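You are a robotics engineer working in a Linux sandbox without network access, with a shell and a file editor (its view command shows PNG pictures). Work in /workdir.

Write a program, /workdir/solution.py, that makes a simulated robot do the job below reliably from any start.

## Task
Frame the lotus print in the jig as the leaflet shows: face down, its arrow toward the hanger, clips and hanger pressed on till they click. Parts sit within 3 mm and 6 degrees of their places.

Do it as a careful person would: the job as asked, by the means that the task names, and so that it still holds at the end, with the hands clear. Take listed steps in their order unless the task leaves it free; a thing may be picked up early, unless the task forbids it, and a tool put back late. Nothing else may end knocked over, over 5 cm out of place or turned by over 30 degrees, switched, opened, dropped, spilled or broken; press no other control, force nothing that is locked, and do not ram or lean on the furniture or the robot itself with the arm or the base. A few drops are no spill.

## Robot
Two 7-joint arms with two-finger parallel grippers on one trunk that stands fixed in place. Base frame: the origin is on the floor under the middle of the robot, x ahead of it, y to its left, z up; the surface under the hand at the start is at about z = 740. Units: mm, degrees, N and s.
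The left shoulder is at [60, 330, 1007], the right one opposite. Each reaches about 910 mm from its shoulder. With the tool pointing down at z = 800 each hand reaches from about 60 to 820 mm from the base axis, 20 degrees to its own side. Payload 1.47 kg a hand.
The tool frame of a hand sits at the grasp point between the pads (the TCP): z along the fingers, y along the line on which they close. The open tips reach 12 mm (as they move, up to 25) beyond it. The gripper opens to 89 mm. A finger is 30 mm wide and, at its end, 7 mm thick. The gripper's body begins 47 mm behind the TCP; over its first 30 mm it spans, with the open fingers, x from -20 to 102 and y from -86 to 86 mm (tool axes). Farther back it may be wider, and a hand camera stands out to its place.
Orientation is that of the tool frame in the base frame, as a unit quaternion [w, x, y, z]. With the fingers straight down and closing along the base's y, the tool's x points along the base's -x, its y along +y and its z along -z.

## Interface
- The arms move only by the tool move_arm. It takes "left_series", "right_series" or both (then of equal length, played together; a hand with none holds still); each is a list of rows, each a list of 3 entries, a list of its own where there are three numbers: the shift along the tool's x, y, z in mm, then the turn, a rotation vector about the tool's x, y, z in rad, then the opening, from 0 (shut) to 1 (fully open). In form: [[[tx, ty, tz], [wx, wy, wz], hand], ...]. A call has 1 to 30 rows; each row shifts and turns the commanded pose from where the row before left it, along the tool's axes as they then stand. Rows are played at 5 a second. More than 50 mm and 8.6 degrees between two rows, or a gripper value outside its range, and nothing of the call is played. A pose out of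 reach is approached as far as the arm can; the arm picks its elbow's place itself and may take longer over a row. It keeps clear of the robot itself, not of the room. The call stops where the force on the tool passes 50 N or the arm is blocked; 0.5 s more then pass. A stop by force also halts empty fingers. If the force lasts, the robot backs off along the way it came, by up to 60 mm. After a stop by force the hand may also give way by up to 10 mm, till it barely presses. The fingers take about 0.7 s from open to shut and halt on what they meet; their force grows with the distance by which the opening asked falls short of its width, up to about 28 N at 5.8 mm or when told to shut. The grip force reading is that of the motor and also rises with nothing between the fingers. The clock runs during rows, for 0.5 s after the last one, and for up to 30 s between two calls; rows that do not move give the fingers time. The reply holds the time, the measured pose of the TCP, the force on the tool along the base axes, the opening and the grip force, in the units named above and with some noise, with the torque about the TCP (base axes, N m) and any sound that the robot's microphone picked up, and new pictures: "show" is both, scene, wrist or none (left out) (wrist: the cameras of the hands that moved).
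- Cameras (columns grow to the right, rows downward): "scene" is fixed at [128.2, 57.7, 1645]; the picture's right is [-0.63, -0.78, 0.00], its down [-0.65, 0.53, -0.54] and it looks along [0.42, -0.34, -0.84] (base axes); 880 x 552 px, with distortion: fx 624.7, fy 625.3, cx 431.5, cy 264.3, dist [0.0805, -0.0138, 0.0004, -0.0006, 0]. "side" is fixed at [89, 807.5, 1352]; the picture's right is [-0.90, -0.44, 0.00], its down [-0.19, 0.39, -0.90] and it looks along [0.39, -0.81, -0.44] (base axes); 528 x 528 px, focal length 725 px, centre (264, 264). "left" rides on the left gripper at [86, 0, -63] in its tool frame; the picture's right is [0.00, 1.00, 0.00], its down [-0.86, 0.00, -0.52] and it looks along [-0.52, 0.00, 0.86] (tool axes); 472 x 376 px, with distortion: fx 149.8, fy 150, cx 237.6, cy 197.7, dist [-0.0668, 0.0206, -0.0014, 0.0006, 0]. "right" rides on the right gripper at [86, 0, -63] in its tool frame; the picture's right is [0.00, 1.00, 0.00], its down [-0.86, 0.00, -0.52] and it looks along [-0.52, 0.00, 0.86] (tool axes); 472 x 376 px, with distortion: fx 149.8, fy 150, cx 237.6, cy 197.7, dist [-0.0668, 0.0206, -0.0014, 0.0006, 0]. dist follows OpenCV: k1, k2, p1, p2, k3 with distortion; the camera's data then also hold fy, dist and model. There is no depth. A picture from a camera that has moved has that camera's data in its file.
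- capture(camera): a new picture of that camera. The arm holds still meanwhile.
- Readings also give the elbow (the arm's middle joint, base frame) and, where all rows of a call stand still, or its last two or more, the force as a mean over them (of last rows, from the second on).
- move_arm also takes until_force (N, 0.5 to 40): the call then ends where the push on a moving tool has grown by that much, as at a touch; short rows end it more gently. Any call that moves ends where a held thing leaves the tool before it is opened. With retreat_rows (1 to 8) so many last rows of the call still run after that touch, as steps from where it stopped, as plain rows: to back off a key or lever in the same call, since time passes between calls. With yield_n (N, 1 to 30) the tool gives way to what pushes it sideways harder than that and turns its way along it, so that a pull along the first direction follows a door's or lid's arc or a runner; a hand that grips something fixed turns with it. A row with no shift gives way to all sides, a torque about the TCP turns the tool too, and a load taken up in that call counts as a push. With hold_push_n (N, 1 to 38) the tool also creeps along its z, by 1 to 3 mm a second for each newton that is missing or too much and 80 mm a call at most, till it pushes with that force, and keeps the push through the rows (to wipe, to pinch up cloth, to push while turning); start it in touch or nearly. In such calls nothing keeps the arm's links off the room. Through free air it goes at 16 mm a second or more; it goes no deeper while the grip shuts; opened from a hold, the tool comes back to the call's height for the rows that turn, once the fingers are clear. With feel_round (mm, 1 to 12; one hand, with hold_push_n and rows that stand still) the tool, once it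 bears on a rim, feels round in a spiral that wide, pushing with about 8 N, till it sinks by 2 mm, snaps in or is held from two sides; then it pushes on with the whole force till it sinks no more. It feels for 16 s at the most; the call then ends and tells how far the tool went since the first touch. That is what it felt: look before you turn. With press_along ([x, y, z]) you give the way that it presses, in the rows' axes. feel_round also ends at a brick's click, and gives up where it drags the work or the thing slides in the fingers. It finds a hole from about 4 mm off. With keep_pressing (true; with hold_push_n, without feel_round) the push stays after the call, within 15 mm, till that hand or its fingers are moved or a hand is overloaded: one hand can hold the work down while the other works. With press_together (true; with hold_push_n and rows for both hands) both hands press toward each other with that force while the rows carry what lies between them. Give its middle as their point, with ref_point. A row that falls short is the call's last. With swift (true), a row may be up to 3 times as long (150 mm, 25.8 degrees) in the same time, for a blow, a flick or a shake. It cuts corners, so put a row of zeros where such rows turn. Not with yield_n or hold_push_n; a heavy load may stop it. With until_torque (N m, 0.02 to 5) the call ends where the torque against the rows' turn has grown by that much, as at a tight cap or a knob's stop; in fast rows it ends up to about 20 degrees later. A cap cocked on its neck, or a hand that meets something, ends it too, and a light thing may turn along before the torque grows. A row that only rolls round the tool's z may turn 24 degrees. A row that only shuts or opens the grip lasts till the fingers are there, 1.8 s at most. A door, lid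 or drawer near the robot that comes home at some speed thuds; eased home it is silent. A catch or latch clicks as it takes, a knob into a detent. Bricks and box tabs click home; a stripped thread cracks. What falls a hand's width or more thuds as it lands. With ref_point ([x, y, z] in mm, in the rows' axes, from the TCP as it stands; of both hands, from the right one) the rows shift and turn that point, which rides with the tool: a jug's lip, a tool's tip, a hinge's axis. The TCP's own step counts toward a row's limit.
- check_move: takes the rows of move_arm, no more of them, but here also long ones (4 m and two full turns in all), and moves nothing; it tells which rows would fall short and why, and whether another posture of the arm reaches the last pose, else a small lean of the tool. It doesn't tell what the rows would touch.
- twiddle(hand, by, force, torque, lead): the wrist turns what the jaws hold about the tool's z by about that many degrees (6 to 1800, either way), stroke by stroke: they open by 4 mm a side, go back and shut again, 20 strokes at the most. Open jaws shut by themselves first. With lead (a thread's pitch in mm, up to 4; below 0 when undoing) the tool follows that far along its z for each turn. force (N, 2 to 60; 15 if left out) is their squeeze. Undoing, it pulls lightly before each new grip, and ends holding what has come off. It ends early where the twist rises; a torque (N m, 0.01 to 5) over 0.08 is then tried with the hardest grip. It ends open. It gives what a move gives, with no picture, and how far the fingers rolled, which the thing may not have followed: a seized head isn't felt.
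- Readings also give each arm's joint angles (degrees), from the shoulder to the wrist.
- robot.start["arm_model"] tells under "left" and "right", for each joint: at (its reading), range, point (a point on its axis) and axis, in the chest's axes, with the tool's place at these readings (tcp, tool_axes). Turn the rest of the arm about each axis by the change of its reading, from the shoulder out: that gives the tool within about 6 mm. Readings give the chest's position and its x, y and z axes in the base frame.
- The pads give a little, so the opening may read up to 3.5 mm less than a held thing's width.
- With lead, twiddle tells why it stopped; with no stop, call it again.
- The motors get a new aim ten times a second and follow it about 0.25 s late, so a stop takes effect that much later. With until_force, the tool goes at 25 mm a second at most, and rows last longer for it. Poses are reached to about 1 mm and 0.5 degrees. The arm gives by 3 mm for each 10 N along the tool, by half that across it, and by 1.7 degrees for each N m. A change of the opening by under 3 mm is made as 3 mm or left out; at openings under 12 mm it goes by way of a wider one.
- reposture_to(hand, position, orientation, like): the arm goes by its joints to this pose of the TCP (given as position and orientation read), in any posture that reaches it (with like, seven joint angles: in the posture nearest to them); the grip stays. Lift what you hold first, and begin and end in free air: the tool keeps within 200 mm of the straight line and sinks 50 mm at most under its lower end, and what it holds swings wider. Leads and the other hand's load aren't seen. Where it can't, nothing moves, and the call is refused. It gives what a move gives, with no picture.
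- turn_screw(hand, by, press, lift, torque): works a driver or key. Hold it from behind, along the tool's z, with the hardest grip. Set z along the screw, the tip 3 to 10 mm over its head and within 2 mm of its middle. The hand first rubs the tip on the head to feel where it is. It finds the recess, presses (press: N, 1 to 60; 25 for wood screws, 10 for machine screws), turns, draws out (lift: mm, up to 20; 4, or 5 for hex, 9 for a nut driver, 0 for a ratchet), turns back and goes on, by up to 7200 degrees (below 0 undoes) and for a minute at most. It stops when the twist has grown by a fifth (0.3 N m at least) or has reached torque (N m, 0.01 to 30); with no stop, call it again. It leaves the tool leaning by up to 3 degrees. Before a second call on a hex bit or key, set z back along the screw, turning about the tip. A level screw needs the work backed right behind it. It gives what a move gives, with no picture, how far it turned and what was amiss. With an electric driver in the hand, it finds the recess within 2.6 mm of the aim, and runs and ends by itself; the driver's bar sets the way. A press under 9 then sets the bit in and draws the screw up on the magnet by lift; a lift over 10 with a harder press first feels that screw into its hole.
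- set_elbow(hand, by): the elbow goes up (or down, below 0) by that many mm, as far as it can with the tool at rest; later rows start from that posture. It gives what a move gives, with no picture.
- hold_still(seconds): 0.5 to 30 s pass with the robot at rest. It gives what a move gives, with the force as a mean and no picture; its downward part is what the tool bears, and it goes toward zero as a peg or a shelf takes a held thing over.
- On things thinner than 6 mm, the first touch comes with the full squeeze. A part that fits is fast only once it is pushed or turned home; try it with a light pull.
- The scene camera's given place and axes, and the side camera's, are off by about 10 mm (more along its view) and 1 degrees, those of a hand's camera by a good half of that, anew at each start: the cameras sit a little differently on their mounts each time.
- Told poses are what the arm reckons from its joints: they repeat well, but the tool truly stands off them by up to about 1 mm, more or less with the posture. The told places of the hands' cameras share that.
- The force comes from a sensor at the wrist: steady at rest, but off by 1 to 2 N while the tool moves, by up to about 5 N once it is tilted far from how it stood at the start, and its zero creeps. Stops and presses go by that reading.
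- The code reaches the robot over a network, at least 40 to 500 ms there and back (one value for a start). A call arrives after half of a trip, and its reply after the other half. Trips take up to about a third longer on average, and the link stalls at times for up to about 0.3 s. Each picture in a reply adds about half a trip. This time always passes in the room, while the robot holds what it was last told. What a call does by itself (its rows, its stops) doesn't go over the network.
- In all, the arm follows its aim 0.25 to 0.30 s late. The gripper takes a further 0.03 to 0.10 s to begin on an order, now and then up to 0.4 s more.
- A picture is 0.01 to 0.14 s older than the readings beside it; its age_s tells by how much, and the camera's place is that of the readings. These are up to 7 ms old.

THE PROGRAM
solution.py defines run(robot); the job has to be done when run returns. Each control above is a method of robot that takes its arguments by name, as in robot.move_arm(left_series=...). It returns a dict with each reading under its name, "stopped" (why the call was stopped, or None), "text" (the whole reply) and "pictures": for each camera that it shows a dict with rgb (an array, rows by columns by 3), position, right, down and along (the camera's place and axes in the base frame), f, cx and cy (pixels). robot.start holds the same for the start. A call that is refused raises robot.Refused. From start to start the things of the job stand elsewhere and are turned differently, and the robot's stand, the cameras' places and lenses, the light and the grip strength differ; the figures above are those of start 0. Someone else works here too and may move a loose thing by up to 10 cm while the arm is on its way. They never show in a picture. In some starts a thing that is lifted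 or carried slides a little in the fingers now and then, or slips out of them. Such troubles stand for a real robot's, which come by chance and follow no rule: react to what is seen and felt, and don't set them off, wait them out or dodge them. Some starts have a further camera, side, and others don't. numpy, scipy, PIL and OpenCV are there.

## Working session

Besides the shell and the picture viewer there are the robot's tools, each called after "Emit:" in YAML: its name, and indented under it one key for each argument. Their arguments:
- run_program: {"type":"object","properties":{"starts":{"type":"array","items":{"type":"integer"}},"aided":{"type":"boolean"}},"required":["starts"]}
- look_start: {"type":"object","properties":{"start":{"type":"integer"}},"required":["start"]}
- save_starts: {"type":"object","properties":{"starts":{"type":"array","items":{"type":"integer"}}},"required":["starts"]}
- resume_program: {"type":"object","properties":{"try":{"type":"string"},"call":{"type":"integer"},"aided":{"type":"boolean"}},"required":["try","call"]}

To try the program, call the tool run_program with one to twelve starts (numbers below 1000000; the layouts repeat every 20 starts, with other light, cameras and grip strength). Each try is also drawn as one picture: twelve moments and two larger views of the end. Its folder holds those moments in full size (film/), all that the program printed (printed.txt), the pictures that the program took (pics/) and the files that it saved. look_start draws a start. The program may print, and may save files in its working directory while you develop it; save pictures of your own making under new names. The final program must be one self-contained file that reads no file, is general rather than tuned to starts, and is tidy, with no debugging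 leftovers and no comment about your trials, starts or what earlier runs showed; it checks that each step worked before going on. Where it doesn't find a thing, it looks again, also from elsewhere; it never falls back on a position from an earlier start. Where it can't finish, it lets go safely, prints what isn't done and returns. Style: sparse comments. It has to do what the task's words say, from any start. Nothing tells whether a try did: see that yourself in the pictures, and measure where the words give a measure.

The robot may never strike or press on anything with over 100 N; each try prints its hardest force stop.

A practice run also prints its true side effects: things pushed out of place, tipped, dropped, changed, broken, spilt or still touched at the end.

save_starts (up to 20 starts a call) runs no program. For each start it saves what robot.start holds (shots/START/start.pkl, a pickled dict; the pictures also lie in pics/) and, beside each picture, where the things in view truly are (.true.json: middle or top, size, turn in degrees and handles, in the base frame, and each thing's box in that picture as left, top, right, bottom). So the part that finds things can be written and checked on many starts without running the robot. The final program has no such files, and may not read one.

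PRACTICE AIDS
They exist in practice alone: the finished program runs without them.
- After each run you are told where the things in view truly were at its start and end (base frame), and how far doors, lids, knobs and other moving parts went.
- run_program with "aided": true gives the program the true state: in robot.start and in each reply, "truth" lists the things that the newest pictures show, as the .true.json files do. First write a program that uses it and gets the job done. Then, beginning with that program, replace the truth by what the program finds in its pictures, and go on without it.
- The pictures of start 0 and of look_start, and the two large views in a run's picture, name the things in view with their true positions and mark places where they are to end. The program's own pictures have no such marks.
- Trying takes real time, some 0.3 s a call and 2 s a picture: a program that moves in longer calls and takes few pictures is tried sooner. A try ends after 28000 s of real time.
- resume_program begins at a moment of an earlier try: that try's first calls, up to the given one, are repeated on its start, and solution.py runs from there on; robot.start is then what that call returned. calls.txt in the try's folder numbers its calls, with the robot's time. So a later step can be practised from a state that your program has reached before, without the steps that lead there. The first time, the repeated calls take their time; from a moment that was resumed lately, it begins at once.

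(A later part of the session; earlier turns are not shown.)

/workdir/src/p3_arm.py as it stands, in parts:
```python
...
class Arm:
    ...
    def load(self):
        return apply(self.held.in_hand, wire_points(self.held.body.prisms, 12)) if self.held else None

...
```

```bash
cd /workdir && cat src/p6_job.py dev/dbg.py dev/r3.py dev/lib.py dev/lg.sh dev/mv.sh
```

```text
# Seats in the jig's axes. The bars sit a little outward, toward the corner blocks.
PLAY = 0.35
BAR_SEATS = {"right bar": ("long bar", flat(0, -SHORT - PLAY, 0)), "left bar": ("long bar", flat(0, SHORT + PLAY, 0, 180)),
             "near bar": ("plain short bar", flat(-LONG - PLAY, 0, 0, -90)), "far bar": ("pinned short bar", flat(LONG + PLAY, 0, 0, 90))}
CORNERS = {"near right": (-1, -1), "near left": (-1, 1), "far right": (1, -1), "far left": (1, 1)}
PART_SEATS = {f"{name} key": ("key", flat(x * (LONG - 14), y * (SHORT - 14), BAR_HEIGHT - 6, -45 * x * y)) for name, (x, y) in CORNERS.items()}
PART_SEATS |= {f"{name} clip": ("clip", flat(x * 45, y * (SHORT - PIN_INSET), BAR_HEIGHT + 7, -90 * y)) for name, (x, y) in CORNERS.items()}
PART_SEATS["hanger"] = "hanger", flat(LONG - PIN_INSET, 0, BAR_HEIGHT + 7)
LAYERS = ("pane", "mount", "print", "backing")
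LIP, REBATE_X, REBATE_Y = 4.0, LONG - BAR_WIDTH, SHORT - BAR_WIDTH
RAKE_REST = flat(0, 0, 0, 110) @ shift(y=-15)
HANGING = np.array([[0, 1, 0, 0], [0, 0, 1, -BAR_HEIGHT / 2], [1, 0, 0, LONG], [0, 0, 0, 1.0]])
BOARD = Body([box(-155, 155, -140, 140, -BOARD_HEIGHT, 0)])
LEAFLET = Body([box(190 + 10 * k, 600, -420, 420, -12, 17.3 * k + 5) for k in range(17)])
WALL = Body([box(-600, 600, -700, -335, -8, 900)])
SHEET_ROOM = Body([box(-SHEET_HALF - 1.5, SHEET_HALF + 1.5, -6, 6, 0, SHEET_HEIGHT + 1)])


class Bench:
    """What is known of the things on the table, and the looks that keep it up to date."""

    def __init__(self, robot):
        self.arm = Arm(robot)
        self.jig = self.rack = self.board = None
        self.standing, self.loose, self.seated = list(SLOTS), [], {}

    def fixtures(self):
        scene = [(JIG_BASE, self.jig), (JIG_BLOCKS, self.jig)]
        return scene + ([] if self.rack is None else [(PLATE, self.rack), (RAILS, self.rack)])

    def things(self, without=None):
        for thing, seat in self.seated.values():
            thing.T = self.jig @ seat
        if self.arm.held:
            self.arm.held.T = self.arm.pose @ self.arm.held.in_hand
        things = self.loose + [thing for thing, _ in self.seated.values()]
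        return [(thing.body, thing.T) for thing in things if thing is not without]

    def opaque_sheets(self):
        return [(SHEETS[name], sheet_pose(self.rack, name)) for name in self.standing if name != "pane" and self.rack is not None]

    def scene(self, without=None):
        """All that can hide a thing."""
        return self.fixtures() + self.opaque_sheets() + self.things(without)

    def ground(self):
        """All that a loose thing may lie on."""
        scene = self.fixtures() + [(thing.body, self.jig @ seat) for thing, seat in self.seated.values() if thing.kind not in PARTS]
        return Relief(scene + ([] if self.board is None else [(BOARD, self.board)]), self.jig[2, 3] - JIG_FLOOR)

    def relief(self, without=None):
        """All that the hand must keep clear of."""
        if self.jig is None:
            return Relief([(LEAFLET, shift(450, -260, TABLE + JIG_FLOOR))], TABLE + 160)
        scene = self.fixtures() + self.things(without if self.arm.held is None else self.arm.held)
        scene += [(PIN, thing.T @ shift(x, PIN_INSET, BAR_HEIGHT)) for thing in self.loose + [thing for thing, _ in self.seated.values()]
                  if thing is not without and thing is not self.arm.held for x in PINS.get(thing.kind, ())]
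        if self.rack is None:
            scene += [(Body([box(-200, 200, -600, -160, 0, 130)]), self.jig), (LEAFLET, shift(*self.jig[:3, 3]))]
        else:
            scene += [(SHEET_ROOM, sheet_pose(self.rack, name)) for name in self.standing]
            scene += [(WALL, shift(*self.rack[:3, 3])), (LEAFLET, shift(min(self.jig[0, 3], self.rack[0, 3]), self.rack[1, 3] + 270, self.jig[2, 3]))]
        if self.board is not None:
            scene.append((BOARD, self.board))
        return Relief(scene, self.jig[2, 3] - JIG_FLOOR + (30 if self.board is None else 0))

    def see(self, target, yaw, height, back=40, pitch=5, width=WIDE):
        """Takes a picture of a target from about there, or from as near to that as the arm goes easily."""
        relief, options = self.relief(), []
        for swing, nearer in itertools.product((0, 20, -20, 45, -45), (0, 40, -40, 80, 120)):
            T = viewpoint(target + nearer * unit((SHOULDER - target) * (1, 1, 0)), yaw + swing, height, back, pitch)
            lift = max(12 - relief.hand_gap(T, width, 8, self.arm.load()), 0)
            T = shift(z=lift) @ T
            options.append((abs(swing) + abs(nearer) + lift + 200 * max(strain(T) - 0.5, 0), T))
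        return self.arm.travel(min(options, key=lambda item: item[0])[1], relief, None if self.arm.held else width, look=True)

    def calibrate(self):
        """Finds the jig, and on it how the camera sits on the hand."""
        for y in -260, -100, -420, -260:
            self.jig = None
            self.jig = rough_jig([self.see(np.array([490, y, TABLE]), 180, 400, 20, 15)])
            if self.jig is None:
                continue
            stations = (180, 230, 40, 15, WIDE), (120, 220, 50, 10, 40), (65, 170, 50, -5, WIDE), (215, 140, 60, 0, 16), (270, 160, 40, 0, WIDE)
            self.jig = fit_camera_and_jig([self.see(self.jig[:3, 3], *station) for station in stations])
            if self.jig is not None:
                return
        raise Trouble("the jig is not to be found")

    def sight_jig(self, view):
        """Refits the jig in a picture; tells whether it is still about where it was."""
        jig, share, tried = fit_jig([view], self.jig, self.fixtures()[2:] + self.opaque_sheets() + self.things())
        log('jig', (inv(self.jig) @ jig)[:3, 3], share, tried)  #dbg
        if share > 0.55 and tried > 40:
            self.jig = jig
            return True
        return False

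    def find_jig(self):
        for yaw in 180, 230, 130:
            view = self.see(self.jig[:3, 3], yaw, 300, 50, 10)
            if self.sight_jig(view):
                return
            before, rough = self.jig, rough_jig([view])
            for self.jig in nearby(rough, 4) if rough is not None else ():
                if self.sight_jig(view):
                    return
            self.jig = before
        raise Trouble("the jig is not to be found")

    def find_rack(self):
        for y, yaw in (-280, 180), (-200, 220), (-340, 150):
            views = [self.see(self.jig[:3, 3] + (dx, y, 0), yaw + swing, 360, 60, 10) for dx, swing in ((0, 0), (-90, 40))]
            rack = find_rack(views, self.jig, self.standing)
            if rack is not None:
                self.rack = rack
                return
        raise Trouble("the rack is not to be found")

    def sight_rack(self, views):
        """Refits the rack in some pictures; if it has been moved, finds it anew and gives up the step."""
        rack, share, tried = fit_rack(views, self.rack, self.standing, self.fixtures()[:2] + self.things(), (4, 3, 2, 1.5, 1.2))
        log('rack', (inv(self.rack) @ rack)[:3, 3], share, tried)  #dbg
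        if share < 0.4 and tried > 40:
            self.find_rack()
            raise Trouble("the rack has been moved")
        self.rack = rack

    def find_bars(self):
        kinds = [kind for name, (kind, _) in BAR_SEATS.items() if name not in self.seated]
        halves = [LONG if kind == "long bar" else SHORT for kind in kinds]
        for dy, swing in (0, 0), (-90, -50), (50, 30):
            views = [self.see(self.jig[:3, 3] + (dx, y + dy, 0), yaw + swing, height, back, 10)
                     for dx, y, yaw, height, back in ((0, 290, 200, 330, 70), (-20, 260, 270, 280, 40))]
            found = find_bars(views, self.jig, halves)
            if len(found) == len(halves):
                break
        else:
            raise Trouble("a bar is not to be found")
        found.sort(key=lambda item: (-item[0], pin_contrast(views, item[1])))
        self.loose = [thing for thing in self.loose if thing.kind in PARTS] + [Thing(kind, BARS[half], T) for kind, (half, T) in zip(kinds, found)]
        if self.board is None:
            middles = [bar.middle for bar in self.loose if bar.kind not in PARTS]
            self.board = flat(*np.median(middles, 0)[:2], self.jig[2, 3] - JIG_FLOOR + BOARD_HEIGHT, np.median([wrap(yaw_of(T), 180) for _, T in found]))

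    def find_parts(self):
        """Looks for the loose small parts round the rack."""
        yaw = yaw_of(self.rack)
        if self.standing:
            stations = [(SHEET_X, y, 180, 235, 20, 10) for y in (140, 60, 0, -60, -150)]
        else:
            stations = [(SHEET_X, y, 180, 200, 30, 5) for y in (130, 0, -140)]
        stations += [(-100, -130, 130, 200, 50, 5), (-120, 0, 200, 200, 20, 5), (-110, 120, 270, 200, 50, 5)]
        views = [self.see(apply(self.rack, (x, y, 0)), yaw + swing, *rest) for x, y, swing, *rest in stations]
        self.loose = [thing for thing in self.loose if thing.kind not in PARTS or apply(inv(self.rack), thing.middle)[1] > 200]
        self.sight_rack(views)
        for kind in COUNTS:
            self.collect(views, kind, grid(self.rack, (-235, 200), (-250, 200), 2))

    def look_round(self, place, kind):
        """Looks for a small part that has gone astray near a place."""
        place = np.r_[place[:2], self.jig[2, 3]]
        views = [self.see(place, yaw, height, 50, 5) for yaw, height in ((130, 210), (230, 210), (290, 260))]
        self.collect(views, kind, grid(shift(*place), (-160, 160), (-160, 160), 2))

    def collect(self, views, kind, points):
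        """Adds to the loose things the likeliest parts of a kind that the views show, as many as are missing."""
        known = self.loose + [thing for thing, _ in self.seated.values()]
        wanted = COUNTS[kind] - sum(thing.kind == kind for thing in known)
        scene, ground, found = self.scene(), self.ground(), []
        points[..., 2] = ground.height(points) + 6
        for strength, point in spot_parts(views, kind, points, self.opaque_sheets()):
            if sum(score > 0.6 for score, _ in found) >= wanted or strength < 0.3:
                break
            if any(thing.kind in PARTS and thing.body.distance(thing.T, point) < 8 for thing in known + [part for _, part in found]):
                continue
            T, sure = find_part(views, kind, point, scene, ground)
            if sure > 0.5:
                found.append((strength * sure, Thing(kind, PARTS[kind], T)))
        self.loose += [part for _, part in sorted(found, key=lambda item: -item[0])[:wanted]]

    def inspect(self, part):
        """Measures a small part from close by, from two sides."""
        relief, point, options = self.relief(), part.middle, []
        hiding = self.opaque_sheets() + self.fixtures()
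        for yaw, pitch, back in itertools.product(range(0, 360, 20), (0, 15), (45, 15)):
            T = viewpoint(point, yaw, 115, back, pitch)
            lift = max(10 - relief.hand_gap(T, WIDE), 0)
            T = shift(z=lift) @ T
            eye = apply(T, MOUNT[:3, 3])
            rays = point + [(0, 0, 3), (9, 0, 3), (-9, 0, 3), (0, 9, 3), (0, -9, 3)] - eye
            reach = np.linalg.norm(rays, axis=1)
            if strain(T) < 0.8 and all((body.depth(shift(*-eye) @ U, rays / reach[:, None]) > reach - 8).all() for body, U in hiding):
                options.append((lift + 0.2 * pitch + 0.3 * (45 - back) + 20 * strain(T), unit(point - eye), T))
        if not options:
            raise Trouble(f"the {part.kind} is out of sight")
        now = wrist_turn(self.arm.pose)
        first = min(options, key=lambda item: item[0] + 0.08 * abs(wrist_turn(item[2]) - now))
        second = min(options, key=lambda item: item[0] + 150 * abs(np.linalg.norm(item[1] - first[1]) - 0.5)
                     + 0.08 * abs(wrist_turn(item[2]) - wrist_turn(first[2])))
        views = [self.arm.travel(T, relief, WIDE, look=True) for _, _, T in (first, second)]
        ground = self.ground()
        points = grid(shift(*point), (-30, 31), (-30, 31), 1.5)
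        points[..., 2] = ground.height(points) + 6
        spots = [spot for strength, spot in spot_parts(views, part.kind, points, self.opaque_sheets()) if strength > 0.3]
        for spot in [point] + sorted(spots, key=lambda spot: apart(spot, point))[:2]:
            T, sure = find_part(views, part.kind, spot, self.scene(part), ground)
            if sure > 0.6:
                part.T = T @ turn(X * 180) if part.kind == "key" and T[2, 2] < 0 else T
                return views
        raise Lost(part)
import pickle, time, traceback, os
np.set_printoptions(suppress=True, linewidth=200, precision=2)
class D: tag=''; n=0; calls=0; f=None; t0=time.time(); robot=None; truth={}
def log(*a):
    if D.f is None: D.f=open('log.txt','w')
    print('[c%d p%d]'%(D.calls,D.n),*[round(float(v),2) if isinstance(v,(float,np.floating)) else v for v in a],file=D.f,flush=True)
def P(T): return '(%.1f %.1f %.1f y%.1f t%.1f)'%(*T[:3,3],yaw_of(T),tilt_of(T))
class Spy:
    def __init__(s,robot):
        s._r=robot; s.start=robot.start; s.Refused=robot.Refused; D.cf=open('moves.txt','w')
    def __getattr__(s,name):
        f=getattr(s._r,name)
        def g(**kw):
            t=time.time(); D.calls+=1; r=f(**kw)
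            if 'right_position' in r:
                o={k:v for k,v in kw.items() if not k.endswith('series')}
                extra={k:v for k,v in r.items() if not k.startswith(('left','right','chest')) and k not in('text','pictures','truth','stopped','time_s')}
                print(D.calls,name,len(kw.get('right_series',[])),o,'t',r['time_s'],r['right_position'],'w',r['right_grip_width'],r['right_finger_force'],'F',r['right_ft_force'],'M',r['right_moment'],'J',np.round(r['right_joint angles']).astype(int),'E',np.round(r['right_elbow']).astype(int),'STOP '+str(r['stopped']) if r['stopped'] else '',extra or '','%.1fs'%(time.time()-t),file=D.cf,flush=True)
            if D.calls==3 or 'click' in r.get('text','') or kw.get('feel_round'): print('   TEXT',[l for l in r['text'].splitlines() if not l.startswith(('left','right','chest','truth'))][:6] if D.calls>3 else '',file=D.cf,flush=True)
            if r.get('truth'): D.truth=r['truth']
            return r
        return g
_vi=View.__init__
def _view_init(self,picture,reading,width,lens):
    _vi(self,picture,reading,width,lens); self.n=D.n
    os.makedirs('views',exist_ok=True); pickle.dump((dict(picture),width,D.tag,D.truth,reading,_state()),open('views/%03d.pkl'%D.n,'wb')); D.n+=1
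View.__init__=_view_init

D.job=None
def _state():
    j=D.job
    if j is None: return None
    f=lambda t:(t.kind,t.T.copy(),None if t.in_hand is None else t.in_hand.copy())
    import inspect
    return dict(jig=j.jig,rack=j.rack,board=j.board,lens=dict(j.arm.lens),standing=list(j.standing),loose=[f(t) for t in j.loose],seated={k:(t.kind,s) for k,(t,s) in j.seated.items()},held=f(j.arm.held) if j.arm.held else None,stack=[q.function for q in inspect.stack(0)[2:9]][::-1])
_ji=Bench.__init__
def _job_init(self,robot):
    cv2.setNumThreads(1); _ji(self,Spy(robot)); D.job=self
Bench.__init__=_job_init

_play=Arm.play
def _play2(self,poses,settle=0,look=False,**o):
    poses=list(poses); r=_play(self,poses,settle,look,**o)
    if poses and not self.reply['stopped']: print('   ERR',D.calls,settle,(self.pose-poses[-1])[:3,3].round(2),rotvec_of(inv(poses[-1])@self.pose).round(2),file=D.cf)
    return r
Arm.play=_play2
def ckpt(job,name):
    st=_state(); st['calls']=D.calls+getattr(D,'base',0); st['asked']=job.arm.asked
    os.makedirs('ckpt',exist_ok=True); pickle.dump(st,open('ckpt/%s.pkl'%name.replace(' ','_'),'wb')); log('CKPT',name,st['calls'])
def _thing(k,T=None,ih=None):
    t=Thing(k,PARTS[k] if k in PARTS else SHEETS[k] if k in SHEETS else BARS[LONG if k=='long bar' else SHORT],T); t.in_hand=ih; return t
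def restore(job,path):
    st=pickle.load(open(path,'rb')); job.jig,job.rack,job.board,job.standing=st['jig'],st['rack'],st['board'],st['standing']
    job.arm.lens.update(st['lens']); job.loose=[_thing(*a) for a in st['loose']]; job.seated={k:(_thing(kind,job.jig@s),s) for k,(kind,s) in st['seated'].items()}
    job.arm.asked=st['asked']; D.base=st['calls']
RESUME=None
def run(robot):
    job=Job(robot)
    try:
        if RESUME: restore(job,RESUME)
        else:
            job.arm.park_left(); job.calibrate(); job.find_rack(); job.find_bars(); job.find_parts()
            log('found',[(t.kind,P(t.T)) for t in job.loose]); ckpt(job,'rake')
            job.attempt(job.free_keys)
        steps=[(job.seat_bar,n) for n in BAR_SEATS]+[(job.seat_part,n) for n in PART_SEATS if 'key' in n]+[(job.lay_sheet,n) for n in LAYERS]+[(job.seat_part,n) for n in PART_SEATS if 'key' not in n]
        for f,n in steps:
            if n in job.seated: continue
            ckpt(job,n)
            if n=='near right clip': job.find_parts()
            if not job.attempt(f,n) and 'key' not in n: break
    except Exception as e:
        log(traceback.format_exc()); print(repr(e))
    job.arm.held=None; job.arm.look(); job.arm.rise(80,look=True)
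    log('real',time.time()-D.t0)
import glob,pickle,sys,time,json,os
for _f in sorted(glob.glob('/workdir/src/p*.py')): exec(compile(open(_f).read(),_f,'exec'))
from mont import montage,crop
np.set_printoptions(suppress=True,linewidth=170,precision=2)
def overlay(v,items,box=None,s=4,col=(0,255,255),cam=False,gamma=1,creases=False,others=()):
    items=items if cam else [(b,v.seen(T)) for b,T in items]
    oth=[(b,v.seen(T)) for b,T in others]
    pts=[v.outline(b,T,items[:i]+items[i+1:]+oth,1.2,creases)[1] for i,(b,T) in enumerate(items)]
    pts=np.concatenate(pts) if pts else np.zeros((0,2))
    x0,y0,x1,y1=box if box is not None else (0,0,472,376)
    x0=min(max(x0,0),460);y0=min(max(y0,0),366); x1=max(x1,x0+5); y1=max(y1,y0+5)
    im=cv2.resize((255*(v.image.clip(0,255)/255.)**gamma).astype(np.uint8)[y0:y1,x0:x1],None,fx=s,fy=s,interpolation=cv2.INTER_CUBIC)
    for a,b in (pts-[x0,y0]+0.5)*s-0.5:
        if 0<=b<im.shape[0]-1 and 0<=a<im.shape[1]-1: im[int(round(b)),int(round(a))]=col
    return np.ascontiguousarray(im[::-1,::-1])
def around(v,p,r):
    a,b=v.project(np.array(p,float)).astype(int); return (a-r,b-r,a+r,b+r)
def label(im,t,y=12):
    im=np.ascontiguousarray(im); cv2.putText(im,str(t),(2,y),0,0.45,(255,255,0),1); return im
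def load(run,lens=None,tags=None):
    lens0=lens; lens=lens or newlens(); out=[]
    for f in sorted(glob.glob(glob.glob('/workdir/runs/'+run)[0]+'/views/*.pkl')):
        p,w,tag,truth,*more=pickle.load(open(f,'rb'))
        if tags and not tag.startswith(tuple(tags)): continue
        v=View(p,more[0] if more else None,w,lens)
        if not more: v.reading=v.told@inv(shift(-1.9,0,3.7)@MOUNT if run.endswith('t13') else MOUNT)
        v.state=more[1] if len(more)>1 else None
        if v.state: v.lens=v.state['lens'] if lens0 is None else lens; tag=tag+'/'.join(v.state['stack'][-5:-1])
        v.tag=tag; v.truth=truth; v.n=int(os.path.basename(f)[:3]); out.append(v)
    return out
def up(v,s=1): return label(crop(v.rgb,(0,0,472,376),s),'%d %s'%(v.n,v.tag))
def P(T): return '(%.1f %.1f %.1f y%.1f t%.1f)'%(*T[:3,3],yaw_of(T),tilt_of(T))
def log(*a): print(*[round(float(v),2) if isinstance(v,(float,np.floating)) else v for v in a])
def tr(v,n): return [t for t in v.truth if n in t['name']]
cv2.setNumThreads(1)
def newlens(): return {'told':MOUNT.copy(),'mount':MOUNT,'gain':np.ones(3,np.float32)}
def scatter(sets,xr,yr,n=420,step=(0.2,0.2)):
    im=np.full((n,n,3),255,np.uint8); px=lambda x:int((x-xr[0])/(xr[1]-xr[0])*n); py=lambda y:int(n-(y-yr[0])/(yr[1]-yr[0])*n)
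    for x in np.arange(xr[0],xr[1],step[0]): cv2.line(im,(px(x),0),(px(x),n),(220,)*3); cv2.putText(im,'%.3g'%round(x,3),(px(x),n-3),0,0.35,(0,0,0))
    for y in np.arange(yr[0],yr[1],step[1]): cv2.line(im,(0,py(y)),(n,py(y)),(220,)*3); cv2.putText(im,'%.3g'%round(y,3),(0,py(y)),0,0.35,(0,0,0))
    for Q,col in sets:
        for x,y in Q:
            if 0<=px(x)<n and 0<=py(y)<n: im[py(y),px(x)]=col
    return im
#!/bin/bash
# usage: lg.sh run start [n] [exclude]
grep -v "\] part \|\] bar [0-9]\|~~~\|^    \|^ *^" /workdir/runs/$1_start$2/log.txt | grep -v "${4:-zzzz}" | sed 's/  */ /g; s/File "solution.py", //' | tail -${3:-30} | cut -c1-${W:-190}
#!/bin/bash
# usage: mv.sh run start from to
awk -v a=$3 -v b=${4:-99999} '/^[0-9]/{n=$1} n>=a && n<=b && !/ERR/' /workdir/runs/$1_start$2/moves.txt | sed "s/move_arm //; s/  */ /g; s/'until_force': /uf/; s/'show': 'wrist'/pic/; s/'swift': True/sw/; s/STOP stopped in /STOP /; s/(right hand): //; s/the force on the tool changed by as much as was asked.*/touch/; s/, / /g" | cut -c1-${W:-230}
```

```bash
cd /workdir && cat src/p7_steps.py
```

```text
class Job(Bench):
    """The steps of the leaflet."""

    def pick_bar(self, bar, plan):
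        """Takes a bar by the grip that plan() gives, after a last look from just above it."""
        grip = plan()
        if grip is None:
            raise Trouble(f"there is no room to grip the {bar.kind}")
        view = self.arm.travel(shift(z=28) @ grip.tool, self.relief(), grip.opening, look=True)
        T, share, _ = fit_bar([view], bar.body, bar.T, self.scene(bar), (7, 5, 3, 2, 1.5))
        log('bar again', (inv(bar.T) @ T)[:3, 3], rotvec_of(inv(bar.T) @ T), share)  #dbg
        if share < 0.45:
            raise Lost(bar)
        bar.T = flat(*T[:2, 3], self.ground().height(bar.middle), yaw_of(T))
        self.arm.take(bar, grip._replace(tool=bar.T @ inv(grip.in_hand)))

    def sight_held(self, view, sigma, **options):
        """Refits the held thing in the hand; sigma is how far it may have slid and turned there, in tool axes."""
        held = self.arm.held
        pads = shift(z=tip_reach(held.grip) - 5)

        def in_hand(x):
            return nudge(pads, x) @ inv(pads) @ held.in_hand

        x, share, tried = fit([view], lambda x, view: [(held.body, view.seen(view.tool @ in_hand(x)))], sigma, self.scene(held), **options)
        log('in hand', held.kind, x, share, tried)  #dbg
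        if share[0] > 0.5:
            held.in_hand = in_hand(x)
        return share[0] > 0.5

    def lower_bar(self, seat):
        """Lays the held bar down at a seat in the jig and lets go."""
        arm, bar = self.arm, self.arm.held
        for _ in range(4):
            view = arm.travel(shift(z=24) @ self.jig @ seat @ inv(bar.in_hand), self.relief(), look=True)
            self.sight_held(view, [3, 0.7, 0.3, 0.1, 0.1, 0.7], radii=(6, 4, 3, 2, 1.5, 1.2))
            if not self.sight_jig(view):
                self.find_jig()
                continue
            goal = self.jig @ seat @ inv(bar.in_hand)
            arm.move(shift(z=19) @ goal)
            arm.touch(shift(z=-3) @ goal, 2.5, 2)
            log('bar down', (inv(self.jig @ seat) @ arm.pose @ bar.in_hand)[:3, 3], arm.force, arm.reply['right_moment'])  #dbg
            if arm.pose[2, 3] < goal[2, 3] + 3.5:
                arm.release(7)
                return
        raise Trouble(f"the {bar.kind} does not go down into the jig")

    def seat_bar(self, name):
        kind, seat = BAR_SEATS[name]
        bars = sorted((bar for bar in self.loose if bar.kind == kind), key=lambda bar: apart(bar.middle, self.jig[:3, 3]))
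        bar = next((bar for bar in bars if plan_bar_grip(bar, self.jig @ seat, self.relief(bar))), bars[0])
        for _ in range(3):
            self.pick_bar(bar, lambda: plan_bar_grip(bar, self.jig @ seat, self.relief(bar)))
            self.lower_bar(seat)
            view = self.see(apply(bar.T, (0, 30, 0)), yaw_of(self.jig @ seat) + 90, 170, 0, 0)
            self.sight_jig(view)
            bar.T, share, _ = fit_pose([view], [bar.body], self.jig @ seat, [2, 2, 0.3, 0.2, 0.2, 1], self.scene(bar))
            miss = abs(apply(inv(self.jig @ seat) @ bar.T, bar.body.corners) - bar.body.corners).max()
            log('bar seated', name, (inv(self.jig @ seat) @ bar.T)[:3, 3], rotvec_of(inv(self.jig @ seat) @ bar.T), share, miss)  #dbg
            if share < 0.4:
                raise Lost(bar)
            if miss < 2.2:
                self.loose.remove(bar)
                self.seated[name] = bar, inv(self.jig) @ bar.T
                return
        raise Trouble(f"the {name} does not sit right")

    def shut_in_keys(self):
        return [key for key in self.loose if key.kind == "key" and abs(apply(inv(self.rack), key.middle)[1]) < 124
                and apply(inv(self.rack), key.middle)[0] > -75 and plan_pinch(key, self.relief(key)) is None]

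    def rake_out(self, keys):
        """Draws keys out from between the sheets with the end of a long bar."""
        arm = self.arm
        bar = min((bar for bar in self.loose if bar.kind == "long bar"), key=lambda bar: apart(bar.middle, self.jig[:3, 3]))
        if apart(bar.T[:3, 3], (self.jig @ RAKE_REST)[:3, 3]) > 8:
            self.pick_bar(bar, lambda: plan_bar_grip(bar, self.jig @ RAKE_REST, self.relief(bar)))
            self.lower_bar(RAKE_REST)
        G = bar_grip(LONG - 42, 0, 50, 10.5)
        self.pick_bar(bar, lambda: Grip(bar.T @ G, inv(G), BAR_WIDTH, BAR_WIDTH + 11, False))

        def blade(x, y, z):
            return self.rack @ shift(x, y, z) @ HANGING @ inv(bar.in_hand)

        keys = sorted(keys, key=lambda key: key.middle[0])
        for key in keys:
            x, y, _ = apply(inv(self.rack), key.middle)
            lane = np.clip(round(y / 60), -1, 1) * 60 if abs(y) < 90 else np.sign(y) * 120
            y = np.clip(y, lane - 8, lane + 8)
            view = arm.travel(blade(-95, lane, 30), self.relief(), look=True)
            if not self.sight_held(view, [3, 0.7, 3, 0.7, 3, 0.7], radii=(8, 6, 4, 3, 2, 1.5)):
                raise Trouble("the bar is not in the hand as it should be")
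            others = [apply(inv(self.rack), thing.middle) for thing in self.loose if thing.kind in PARTS and thing is not key]
            start = x + 17
            for p in sorted(others, key=lambda p: p[0]):
                if abs(p[1] - y) < 22 and x < p[0] < start + 28:
                    start = p[0] + 22
            behind = sum(abs(apply(inv(self.rack), other.middle)[1] - lane) < 30 for other in keys[keys.index(key) + 1:])
            end = -80 - 28 * behind
            arm.move(blade(-60, lane, 28), 20)
            if arm.touch(blade(start, lane, 28), 2, 4):
                arm.move(blade(-95, lane, 30), 10)
                raise Trouble("the bar does not go in between the sheets")
            arm.move(blade(start, y, 23), 10)
            height = 3.0
            if arm.touch(blade(start, y, height), 2, 2):
                height = apply(inv(self.rack) @ arm.pose @ bar.in_hand, (-LONG, 0, 8))[2] + 3.5
                arm.move(blade(start, y, height))
            stuck = arm.touch(blade(end, y, height), 3, 4)
            log('raked', x, y, start, end, height, stuck, arm.force)  #dbg
            x_now = apply(inv(self.rack) @ arm.pose @ bar.in_hand, (-LONG, 0, 8))[0]
            arm.play([blade(x_now + 3, y, height + 2), blade(x_now + 3, y, 28)] + (line(blade(x_now + 3, lane, 28), blade(-95, lane, 30), 20) if stuck else []), 1)
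            key.T = shift(*self.rack[:3, 0] * min(x_now - 9 - x, 0)) @ key.T
        self.lower_bar(RAKE_REST)

    def free_keys(self):
        for _ in range(3):
            keys = self.shut_in_keys()
            if not keys:
                return
            self.rake_out(keys)
            self.find_parts()

    def set_down(self):
        """Lays the held small part on the empty board, as near to upright as the wrist can tip it."""
        arm, part = self.arm, self.arm.held
        relief, options = self.relief(), []
        pitch, _ = tipping(part.kind, part.in_hand)
        points = np.r_[arm.load(), finger_points(part.grip), finger_points(part.grip + 10)]
        for x, y, yaw in itertools.product((-70, -20, 30), (-50, 0), range(0, 360, 20)):
            spot, T = apply(self.board, (x, y, 0)), hand((0, 0, 0), yaw, pitch)
            T = shift(*(spot - apply(T, part.in_hand[:3, 3]))[:2], spot[2] - apply(T, points)[:, 2].min()) @ T
            crowd = sum(apart(thing.middle, spot) < 45 for thing in self.loose if thing is not part)
            if relief.gap(T, housing_points(part.grip + 10), 8) > 3:
                options.append((crowd + max(strain(T), strain(shift(z=40) @ T)) + apart(spot, SHOULDER) / 1000 + abs(wrist_turn(T)) / 900, T))
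        if not options:
            raise Trouble(f"there is no room to lay the {part.kind} down")
        T = min(options, key=lambda item: item[0])[1]
        arm.travel(shift(z=14) @ T, relief, settle=0)
        arm.touch(shift(z=-4) @ T, 1.5, 2)
        log('set down', part.kind, pitch, _, arm.pose[2, 3] - T[2, 3], arm.force)  #dbg
        arm.release(12)
        arm.rise(25, 8)
        self.loose.remove(part)
        self.loose.insert(0, part)

    def seat_poses(self, part, in_hand, seat, relief):
        """The easy tool poses, best first, that have a held part at its seat."""
        poses = [self.jig @ seat @ turn(Z * flip) @ inv(in_hand) for flip in ((0, 180) if part.kind == "key" else (0,))]
        return sorted((T for T in poses if strain(T) < 0.8 and relief.gap(T, housing_points(26), 4) > 0), key=strain)

    def choose(self, kind, plan):
        """A loose part of a kind that can be gripped, or else a part that is in the way of one."""
        for look in None, self.find_parts, lambda: self.look_round(self.jig[:3, 3], kind), lambda: self.look_round(self.board[:3, 3], kind):
            if look:
                look()
            wanted = [part for part in self.loose if part.kind == kind]
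            beside = [part for part in self.loose if part.kind in PARTS and part.kind != kind and any(apart(part.middle, other.middle) < 45 for other in wanted)]
            for part in wanted + beside:
                if plan(part):
                    return part
            if wanted and look:
                raise Trouble(f"no {kind} can be reached")
        raise Trouble(f"no {kind} is to be found")

    def fetch(self, kind, seat):
        """Gets a part into the hand so that it can go to its seat, setting it upright on the board first if need be."""
        arm = self.arm

        def plan(part):
            relief = self.relief(part)
            return plan_pinch(part, relief, lambda in_hand: part.kind == kind and self.seat_poses(part, in_hand, seat, relief))

        for _ in range(7):
            part = self.choose(kind, plan)
            views = self.inspect(part)
            grip = plan(part)
            if grip is None:
                continue
            view = arm.travel(grip.tool @ shift(z=-30), self.relief(), grip.opening, look=True)
            if view.shows(part.middle, self.scene(part)):
                evidence, area = Patch(view, part.kind, part.middle, self.scene(part)).evidence(part.T)
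                log('last look', part.kind, evidence / (area + 1), area)  #dbg
                if evidence < 0.1 * area:
                    raise Lost(part)
            arm.take(part, grip)
            arm.move(arm.pose @ shift(z=-30), 12, 0)
            if grip.direct:
                return part
            self.set_down()
        raise Trouble(f"no {kind} comes to lie so that it can be gripped")

    def sight_seat(self, view, kind, seat):
        """The seat of a part, as a picture shows its pocket or pin."""
        body, mark = (POCKET, shift(z=6)) if kind == "key" else (PIN, shift(z=-7))
        T, share, tried = fit_pose([view], [body], self.jig @ seat @ mark, [1.5, 1.5, 0.05, 0.01, 0.01, 1], self.things(), spacing=1.5)
        log('seat', kind, (inv(self.jig @ seat) @ T @ inv(mark))[:3, 3], yaw_of(inv(self.jig @ seat) @ T), share, tried)  #dbg
        return inv(self.jig) @ T @ inv(mark) if share > 0.5 and tried > 8 else seat

    def start_part(self, seat):
        """Starts the held part in its pocket or on its pin and lets go; gives the seat as it was seen."""
        arm, part = self.arm, self.arm.held
        entry, hover = (12, 32) if part.kind == "key" else (5, 34)
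        for _ in range(4):
            poses = self.seat_poses(part, part.in_hand, seat, self.relief())
            if not poses:
                break
            view = arm.travel(shift(z=hover) @ poses[0], self.relief(), look=True)
            if not self.sight_jig(view):
                self.find_jig()
                continue
            if not self.sight_held(view, [2, 0.5, 0.7, 1, 4, 2], spacing=1.5):
                break
            seen = self.sight_seat(view, part.kind, seat)
            goal = min((self.jig @ seen @ turn(Z * flip) @ inv(part.in_hand) for flip in (0, 180)), key=lambda T: np.linalg.norm(rotvec_of(inv(arm.pose) @ T)))
            arm.move(shift(z=entry + 6) @ goal, 10)
            arm.touch(goal, 3, 1.5)
            log('start', part.kind, (arm.pose - goal)[:3, 3], arm.force)  #dbg
            if arm.pose[2, 3] > goal[2, 3] + entry - 2.5:
                arm.press(12, feel_round=3)
                log('felt', part.kind, (arm.pose - goal)[:3, 3], arm.force, arm.reply['stopped'])  #dbg
            if arm.pose[2, 3] < goal[2, 3] + entry - 2.5:
                arm.release(7)
                arm.rise(25, 10)
                return seen
        self.set_down()
        raise Trouble(f"the {part.kind} does not find its place")

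    def feel_height(self, point, yaw=180, force=2.0, above=14):
        """Lowers the shut fingers on a point of the jig; gives the height over its floor at which they touch."""
        T = self.jig @ hand(np.asarray(point) + Z * tip_reach(0), yaw)
        self.arm.travel(shift(z=above) @ T, self.relief(), 0, 1)
        self.arm.touch(shift(z=-4) @ T, force, 1.5)
        return point[2] + self.arm.pose[2, 3] - T[2, 3]

    def seat_part(self, name):
        arm, (kind, seat) = self.arm, PART_SEATS[name]
        part = arm.held or self.fetch(kind, seat)
        seen = self.start_part(seat)
        part.T = self.jig @ seen
        top = apply(seen, (0, 0, HALF_HEIGHT[kind]))
        first = self.feel_height(top, 180, above=16)
        arm.press(30, 8)
        height = apply(inv(self.jig) @ arm.pose, (0, 0, tip_reach(0)))[2]
        log('pressed', name, first - top[2], height - top[2], arm.force, arm.clicked)  #dbg
        arm.rise(30, 15)
        view = self.see(part.middle, 180, 120, 20, 0)
        self.sight_jig(view)
        T, share, tried = fit_pose([view], [part.body], self.jig @ seen, [1, 1, 0.5, 0.5, 0.5, 4], self.scene(part), spacing=1.5)
        log('seated', name, (inv(self.jig @ seat) @ T)[:3, 3], rotvec_of(inv(self.jig @ seat) @ T), share, tried)  #dbg
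        self.loose.remove(part)
        self.seated[name] = part, seen

    def pick_sheet(self, name):
        arm, sheet = self.arm, Thing(name, SHEETS[name], None)
        G = hand((0, 0, SHEET_HEIGHT - 13 + tip_reach(THICK[name])), 180)
        self.sight_rack([arm.travel(shift(z=45) @ sheet_pose(self.rack, name) @ G, self.relief(), 44, look=True)])
        arm.move(shift(z=18) @ sheet_pose(self.rack, name) @ G)
        arm.take(sheet, Grip(sheet_pose(self.rack, name) @ G, inv(G), THICK[name], 44, True))
        self.standing.remove(name)
        arm.rise(30, 8)
        return sheet

    def lay_sheet(self, name):
        """Stands a sheet in the rebate, one corner first, and lets it down on one finger."""
        arm, thick = self.arm, THICK[name]
        sheet = arm.held or self.pick_sheet(name)
        level = LIP + sum(THICK[layer] for layer in LAYERS[:LAYERS.index(name)])

        def standing(corner, dip=0.0, lean=0.0):
            return self.jig @ shift(*corner) @ turn(X * -lean) @ turn(Y * -dip) @ shift(SHEET_HALF) @ inv(sheet.in_hand)

        def corner():
            return apply(inv(self.jig) @ arm.pose @ sheet.in_hand, (-SHEET_HALF, 0, 0))

        x, y = 9 - REBATE_X, 9 - REBATE_Y
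        while not self.sight_jig(arm.travel(standing((x, y, BAR_HEIGHT + 16), 7), self.relief(), look=True)):
            self.find_jig()
        arm.move(standing((x, y, level + 9), 7), 8, 0)
        arm.touch(standing((x, y, level - 7), 7), 1.5, 1)
        floor = corner()[2]
        log('sheet corner', name, corner() - (x, y, level), arm.force, arm.reply['right_moment'])  #dbg
        arm.move(standing((x - 2, y, floor + 1.5), 7))
        found = arm.touch(standing((x - 17, y, floor + 1.5), 7), 1.5, 0.8)
        log('sheet wall', found, corner() - (-REBATE_X, y, level), arm.force, arm.reply['right_moment'])  #dbg
        x = corner()[0] + 1.2 - (BAR_HEIGHT - level - 1.5) * np.tan(np.radians(7))
        arm.play([standing((x, y, floor + 1.5), dip) for dip in (5.5, 4, 2.5)])
        found = arm.play([standing((x, y, floor + 1.5), dip) for dip in np.arange(2, -4, -0.4)], until_force=1.2)
        D = inv(self.jig) @ arm.pose @ sheet.in_hand
        dip = np.degrees(np.arcsin(D[2, 0])) + 0.5
        log('sheet level', found, dip, corner() - (-REBATE_X, y, level), arm.force, arm.reply['right_moment'])  #dbg
        arm.play([standing((x, y - 1, floor + 1.5 + thick * lean / 120), dip, lean) for lean in np.linspace(0, 35, 8)[1:]], 1)
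        found = arm.touch(standing((x, y - 13, floor + 0.7 + thick * 0.29), dip, 35), 1.5, 0.8)
        foot = corner()
        log('sheet foot', found, foot - (-REBATE_X, -REBATE_Y, level), arm.force, arm.reply['right_moment'])  #dbg
        arm.held = None
        for width in 14, 26, 40:
            arm.jaws(width)
        finger = (0, -20, tip_reach(40))
        tip = apply(inv(self.jig) @ arm.pose, finger)
        angles = np.linspace(np.arctan2(tip[2] - level, tip[1] + REBATE_Y), np.arcsin((BAR_HEIGHT + 6.5 - level) / 112), 9)[1:]
        way = [(tip[0], 112 * np.cos(a) - REBATE_Y, level + 112 * np.sin(a)) for a in angles]
        way += [(tip[0], y, way[-1][2]) for y in np.linspace(way[-1][1], REBATE_Y + 12, 9)[1:]]
        arm.play([shift(*self.jig[:3, :3] @ (point - tip)) @ arm.pose for point in way], 1, look=True)
        arm.rise(30)
        self.seated[name] = sheet, shift(0, -SHEET_HEIGHT / 2, level + thick / 2) @ turn(X * -90)
        for y in REBATE_Y - 11, 11 - REBATE_Y:
            log('sheet height', name, y, self.feel_height((0, y, level + thick), above=BAR_HEIGHT + 12 - level - thick) - level - thick)  #dbg
        self.see(self.jig[:3, 3], 180, 200, 0, 0)

    def recover(self, trouble):
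        if not self.arm.held:
            self.arm.move(self.arm.pose @ shift(z=-35), 15)
        if isinstance(trouble, Lost):
            thing = trouble.thing
            if thing.kind in PARTS:
                self.loose.remove(thing)
                self.look_round(thing.middle, thing.kind)
            elif thing.kind in SHEETS:
                raise trouble
            else:
                self.find_bars()

    def attempt(self, step, *arguments):
        """Does a step, with a few more tries after a trouble; tells whether it is done."""
        trouble = None
        for _ in range(5):
            try:
                if trouble:
                    self.recover(trouble)
                step(*arguments)
                return True
            except Trouble as error:
                trouble = error
                print(*arguments, error)
                log(traceback.format_exc())  #dbg
        return False
```

```bash
cd /workdir && ls runs | tr '\n' ' ' && cat dev/t23.py dev/t24.py | head -40 && python3 -c "
import pickle
L=pickle.load(open('dev/layouts.pkl','rb')); print(L.keys()); print([ (t['name']) for t in L[1][2]]); print(L[1][2][8])"; grep -h "ERR" runs/010_start7/moves.txt | awk 'NR%6==0' | head -30
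```

```text
002_start1 003_start1 004_start1 005_start2 006_start0 006_start8 007_start10 007_start11 007_start12 007_start13 007_start15 007_start16 007_start3 007_start4 007_start5 007_start6 007_start7 007_start9 008_start0 008_start4 008_start7 009_start0 009_start3 009_start4 009_start5 009_start6 009_start7 010_start0 010_start4 010_start6 010_start7 exec(open('lib.py').read())
import re
txt=open('../v/all_truth.txt').read()
lay={}
for blk in txt.split('START ')[1:]:
    n=int(blk.split()[0]); items=[]
    for l in blk.splitlines()[1:]:
        m=re.match(r'\s*(.*?) \[(.*?)\] \[(.*?)\] (\S+) (\S+)',l)
        if m: items.append((m[1],np.array(eval(m[2])),float(m[4]),float(m[5])))
    g=lambda s:[i for i in items if s in i[0]]
    mo,pr=g('mount'),g('print')
    if not mo or not pr: print(n,'missing'); continue
    a,b=mo[0][1],pr[0][1]; yaw=bearing(a-b)-90; rack=flat(*((a+b)/2)[:2],748,yaw)@shift(-60.3)
    jig=g('jig')[0]
    ks=[apply(inv(rack),k[1]).round().astype(int) for k in g('key')]
    lay[n]=(rack,jig,items)
    print(n,'jig',jig[1][:2],jig[2],'rack',P(rack),[(int(k[0]),int(k[1]),int(k[2])) for k in ks if k[0]>-75 and abs(k[1])<135],len(ks))
pickle.dump(lay,open('layouts.pkl','wb'))
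exec(open('lib.py').read())
ims=[]
for n in (0,3,8,14):
    s=pickle.load(open('../shots/%d/start.pkl'%n,'rb'))
    for cam in ('scene','side'):
        if cam not in s['pictures']: continue
        p=s['pictures'][cam]; v=View(p,None,88.8,{'told':np.eye(4),'mount':np.eye(4),'gain':np.ones(3,np.float32)})
        for side in ('left','right'):
            T=reading_pose(s,side); c=v.project(apply(T,(0,0,-90)))
            if not v.inside(c,30) or cam=='scene' and side=='left': continue
            r=110; S=3; im=cv2.warpAffine(p['rgb'],np.array([[S,0,S*(r-c[0])],[0,S,S*(r-c[1])]]),(2*r*S,2*r*S),flags=cv2.INTER_CUBIC)
            for u in (v.project(apply(T,housing_points(88)))-c+r)*S: cv2.circle(im,(int(u[0]),int(u[1])),1,(255,255,0),-1)
            ims.append(label(im,'%d %s %s'%(n,cam,side)))
print(len(ims)); montage(ims[:4],2,'/workdir/v/a.png')
dict_keys([0, 1, 2, 3, 4, 5, 6, 7, 8, 9, 10, 11, 12, 13, 14, 15, 16, 17, 18, 19])
   ERR 7 2 [ 0.4 -0.5  0.2] [-0.08  0.24  0.08]
   ERR 15 2 [1.08 0.84 0.02] [-0.12  0.1  -0.02]
   ERR 21 2 [-0.61  0.87 -1.19] [ 0.33  0.03 -0.21]
   ERR 30 2 [ 0.39  0.53 -0.05] [-0.1  -0.23  0.27]
   ERR 38 1 [ 0.12 -0.49  0.53] [-0.02  0.19 -0.07]
   ERR 45 1 [0.4  0.08 0.07] [-0.02 -0.    0.06]
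   ERR 52 1 [-0.06  0.07  1.68] [-0.36  0.23 -0.19]
   ERR 60 2 [-0.53 -0.1   0.6 ] [-0.22 -0.13 -0.1 ]
   ERR 67 2 [-0.45 -0.07  0.32] [ 0.11  0.12 -0.1 ]
   ERR 77 2 [ 0.69 -0.5   1.82] [-0.45  0.24 -0.19]
   ERR 86 2 [-1.04 -0.08 -0.31] [0.   0.16 0.29]
   ERR 95 2 [-1.94 -0.79 -0.81] [-0.01  0.16  0.39]
   ERR 104 2 [-0.68 -0.11 -0.84] [0.19 0.18 0.13]
   ERR 111 2 [ 0.29 -0.44 -0.34] [ 0.07 -0.15 -0.23]
   ERR 118 2 [0.94 0.53 0.06] [-0.25 -0.03 -0.12]
   ERR 125 2 [0.64 0.03 0.16] [ 0.18 -0.19 -0.12]
   ERR 132 2 [ 0.16  0.39 -0.04] [ 0.11 -0.04 -0.01]
   ERR 139 2 [-0.1   0.03 -0.08] [ 0.04 -0.23 -0.28]
   ERR 146 2 [ 0.59 -0.31 -0.08] [ 0.04 -0.23  0.19]
   ERR 153 2 [ 0.56 -0.68 -0.38] [-0.15  0.21 -0.04]
   ERR 160 2 [ 0.04  0.42 -0.58] [ 0.07  0.25 -0.04]
   ERR 167 2 [ 0.3  -0.12 -0.48] [ 0.09  0.13 -0.04]
   ERR 174 0 [-1.7  0.4  0.3] [-0.4   0.28 -0.  ]
   ERR 181 0 [-0.4  -0.   -0.68] [-0.02  0.11 -0.  ]
   ERR 188 0 [-0.   -0.2  -0.73] [-0.11 -0.02 -0.  ]
   ERR 195 0 [-0.7   0.3   0.38] [-0.13  0.09 -0.  ]
   ERR 202 0 [-0.   -0.5  -0.19] [ 0. -0.  0.]
   ERR 209 2 [-0.42  0.33 -0.9 ] [0.03 0.09 0.18]
   ERR 216 2 [-0.85  0.32 -0.44] [-0.19  0.29 -0.15]
   ERR 223 2 [-0.06  0.63 -0.25] [-0.34 -0.07 -0.33]Traceback (most recent call last):
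  File "<string>", line 3, in <module>
    L=pickle.load(open('dev/layouts.pkl','rb')); print(L.keys()); print([ (t['name']) for t in L[1][2]]); print(L[1][2][8])
                                                                           ~^^^^^^^^
TypeError: tuple indices must be integers or slices, not str
```

```bash
cd /workdir && cat > dev/t30.py <<'E'
import re,glob,numpy as np,sys
np.set_printoptions(suppress=True,precision=2,linewidth=150)
R=[]
for f in glob.glob('/workdir/runs/%s_*/moves.txt'%sys.argv[1]):
    prev=None;cur=None
    for l in open(f):
        m=re.match(r"(\d+) move_arm (\d+) (\{.*?\}) t \S+ (\[.*?\])",l)
        if m: prev,cur=cur,(np.array(eval(m[4])),int(m[2]),m[3])
        m=re.match(r"\s+ERR (\d+) (\d) \[(.*?)\] \[(.*?)\]",l)
        if m and prev is not None:
            e=np.array(m[3].split(),float); r=np.array(m[4].split(),float)
            R.append((np.linalg.norm(cur[0]-prev[0]),int(m[2]),'True' in cur[2],np.linalg.norm(e[:2]),abs(e[2]),np.linalg.norm(r),'until' in cur[2]))
R=np.array(R,float)
for lo,hi in (0,6),(6,15),(15,35),(35,100),(100,2000):
    for s in 0,1,2:
        k=(R[:,0]>=lo)&(R[:,0]<hi)&(R[:,1]==s)
        if k.sum()>2: print(lo,hi,'settle',s,'n',k.sum(),'xy',np.percentile(R[k,3],(50,90)),'z',np.percentile(R[k,4],(50,90)),'rot',np.percentile(R[k,5],(50,90)))
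E
python3 dev/t30.py 010; grep -h "bar down\|bar seated" runs/010_*/log.txt | cut -c1-170 | head -30
```

```text
0 6 settle 0 n 3 xy [0.32 0.42] z [0.26 0.5 ] rot [0. 0.]
0 6 settle 1 n 20 xy [0.37 0.79] z [0.23 0.52] rot [0.3  0.47]
6 15 settle 0 n 11 xy [0.57 0.92] z [0.73 5.31] rot [0.25 0.54]
6 15 settle 1 n 5 xy [0.34 0.66] z [0.32 0.59] rot [0.39 0.47]
6 15 settle 2 n 6 xy [0.49 0.82] z [0.31 0.7 ] rot [0.3  0.39]
15 35 settle 0 n 15 xy [0.52 0.94] z [0.3  0.66] rot [0.08 0.4 ]
15 35 settle 1 n 99 xy [0.46 0.94] z [0.28 0.72] rot [0.25 0.47]
15 35 settle 2 n 26 xy [1.07 3.21] z [4.4  5.26] rot [0.43 1.07]
35 100 settle 0 n 38 xy [0.55 1.01] z [0.39 0.71] rot [0.16 0.27]
35 100 settle 1 n 33 xy [0.6  0.96] z [0.3  0.61] rot [0.16 0.44]
35 100 settle 2 n 135 xy [0.57 0.99] z [0.28 0.85] rot [0.28 0.46]
100 2000 settle 0 n 10 xy [2.08 4.04] z [2.69 5.81] rot [0.55 1.25]
100 2000 settle 1 n 11 xy [0.87 1.75] z [0.72 1.27] rot [0.27 0.4 ]
100 2000 settle 2 n 113 xy [0.72 1.39] z [0.49 1.23] rot [0.26 0.44]
[c27 p20] bar down [ 0.42  0.45 -0.25] [ 0.4 -0.1  0. ] [0.03, 0.05, 0.0]
[c26 p20] bar down [-0.01  0.33  4.85] [-0.7 -0.3 -0.1] [0.07, -0.05, 0.01]
[c29 p21] bar down [ 0.18 -0.09  5.43] [ 0.2  0.2 -0.8] [-0.02, 0.01, -0.01]
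[c32 p22] bar down [ 0.2  -0.04  4.64] [-0.1  0.1 -0.6] [-0.02, -0.03, -0.01]
[c35 p23] bar down [-0.11  0.25  5.69] [ 0.1 -0.3 -0.7] [0.05, -0.01, -0.01]
[c26 p20] bar down [ 0.46 -0.1   0.44] [-0.1 -0.1  0.5] [0.0, -0.09, 0.0]
[c29 p21] bar seated right bar [ 0.56 -0.37  1.04] [ 0.35 -0.    0.08] 0.56 1.25
[c36 p23] bar down [-0.74  1.08  5.52] [-0.7 -0.5 -1.1] [0.01, -0.11, 0.03]
[c39 p24] bar down [0.19 0.41 0.98] [-1.3 -0.5  0.3] [0.02, -0.16, -0.03]
[c42 p25] bar seated left bar [ 0.17 -0.21  0.64] [ 0.13 -0.01  0.27] 0.76 0.8
[c27 p20] bar down [-0.99 -0.28  0.48] [ 0.5  0.  -0.1] [0.08, 0.03, -0.03]
[c52 p24] bar down [-0.1   0.48 -1.04] [ 0.4 -0.1  0.4] [-0.18, -0.04, -0.06]
[c69 p34] bar down [-0.11  0.26  0.6 ] [0.1 0.1 1.4] [-0.02, 0.25, -0.02]
[c72 p35] bar seated right bar [-1.13 -1.06  0.26] [ 0.05  0.04 -0.02] 0.66 1.13
[c79 p37] bar down [-0.41 -0.15 -0.27] [ 0.2 -0.2  0.1] [0.01, 0.06, 0.02]
[c82 p38] bar seated left bar [-0.12  0.68  0.13] [0.04 0.1  0.15] 0.68 1.0
[c88 p40] bar down [ 0.81  0.46 -0.4 ] [ 0.2 -0.3  0.5] [-0.01, 0.06, 0.0]
[c91 p41] bar seated near bar [-0.34 -0.69  0.38] [0.18 0.04 0.26] 0.69 1.17
[c97 p43] bar down [ 0.02 -0.26 15.29] [ 0.5 -0.6  0.1] [0.07, 0.03, 0.0]
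[c100 p44] bar down [-0.04 -0.11  0.  ] [ 0.3 -0.1  0.3] [-0.02, 0.01, 0.03]
[c103 p45] bar seated far bar [-0.1  -0.83 -0.45] [-0.07 -0.04 -0.29] 0.78 1.3
```

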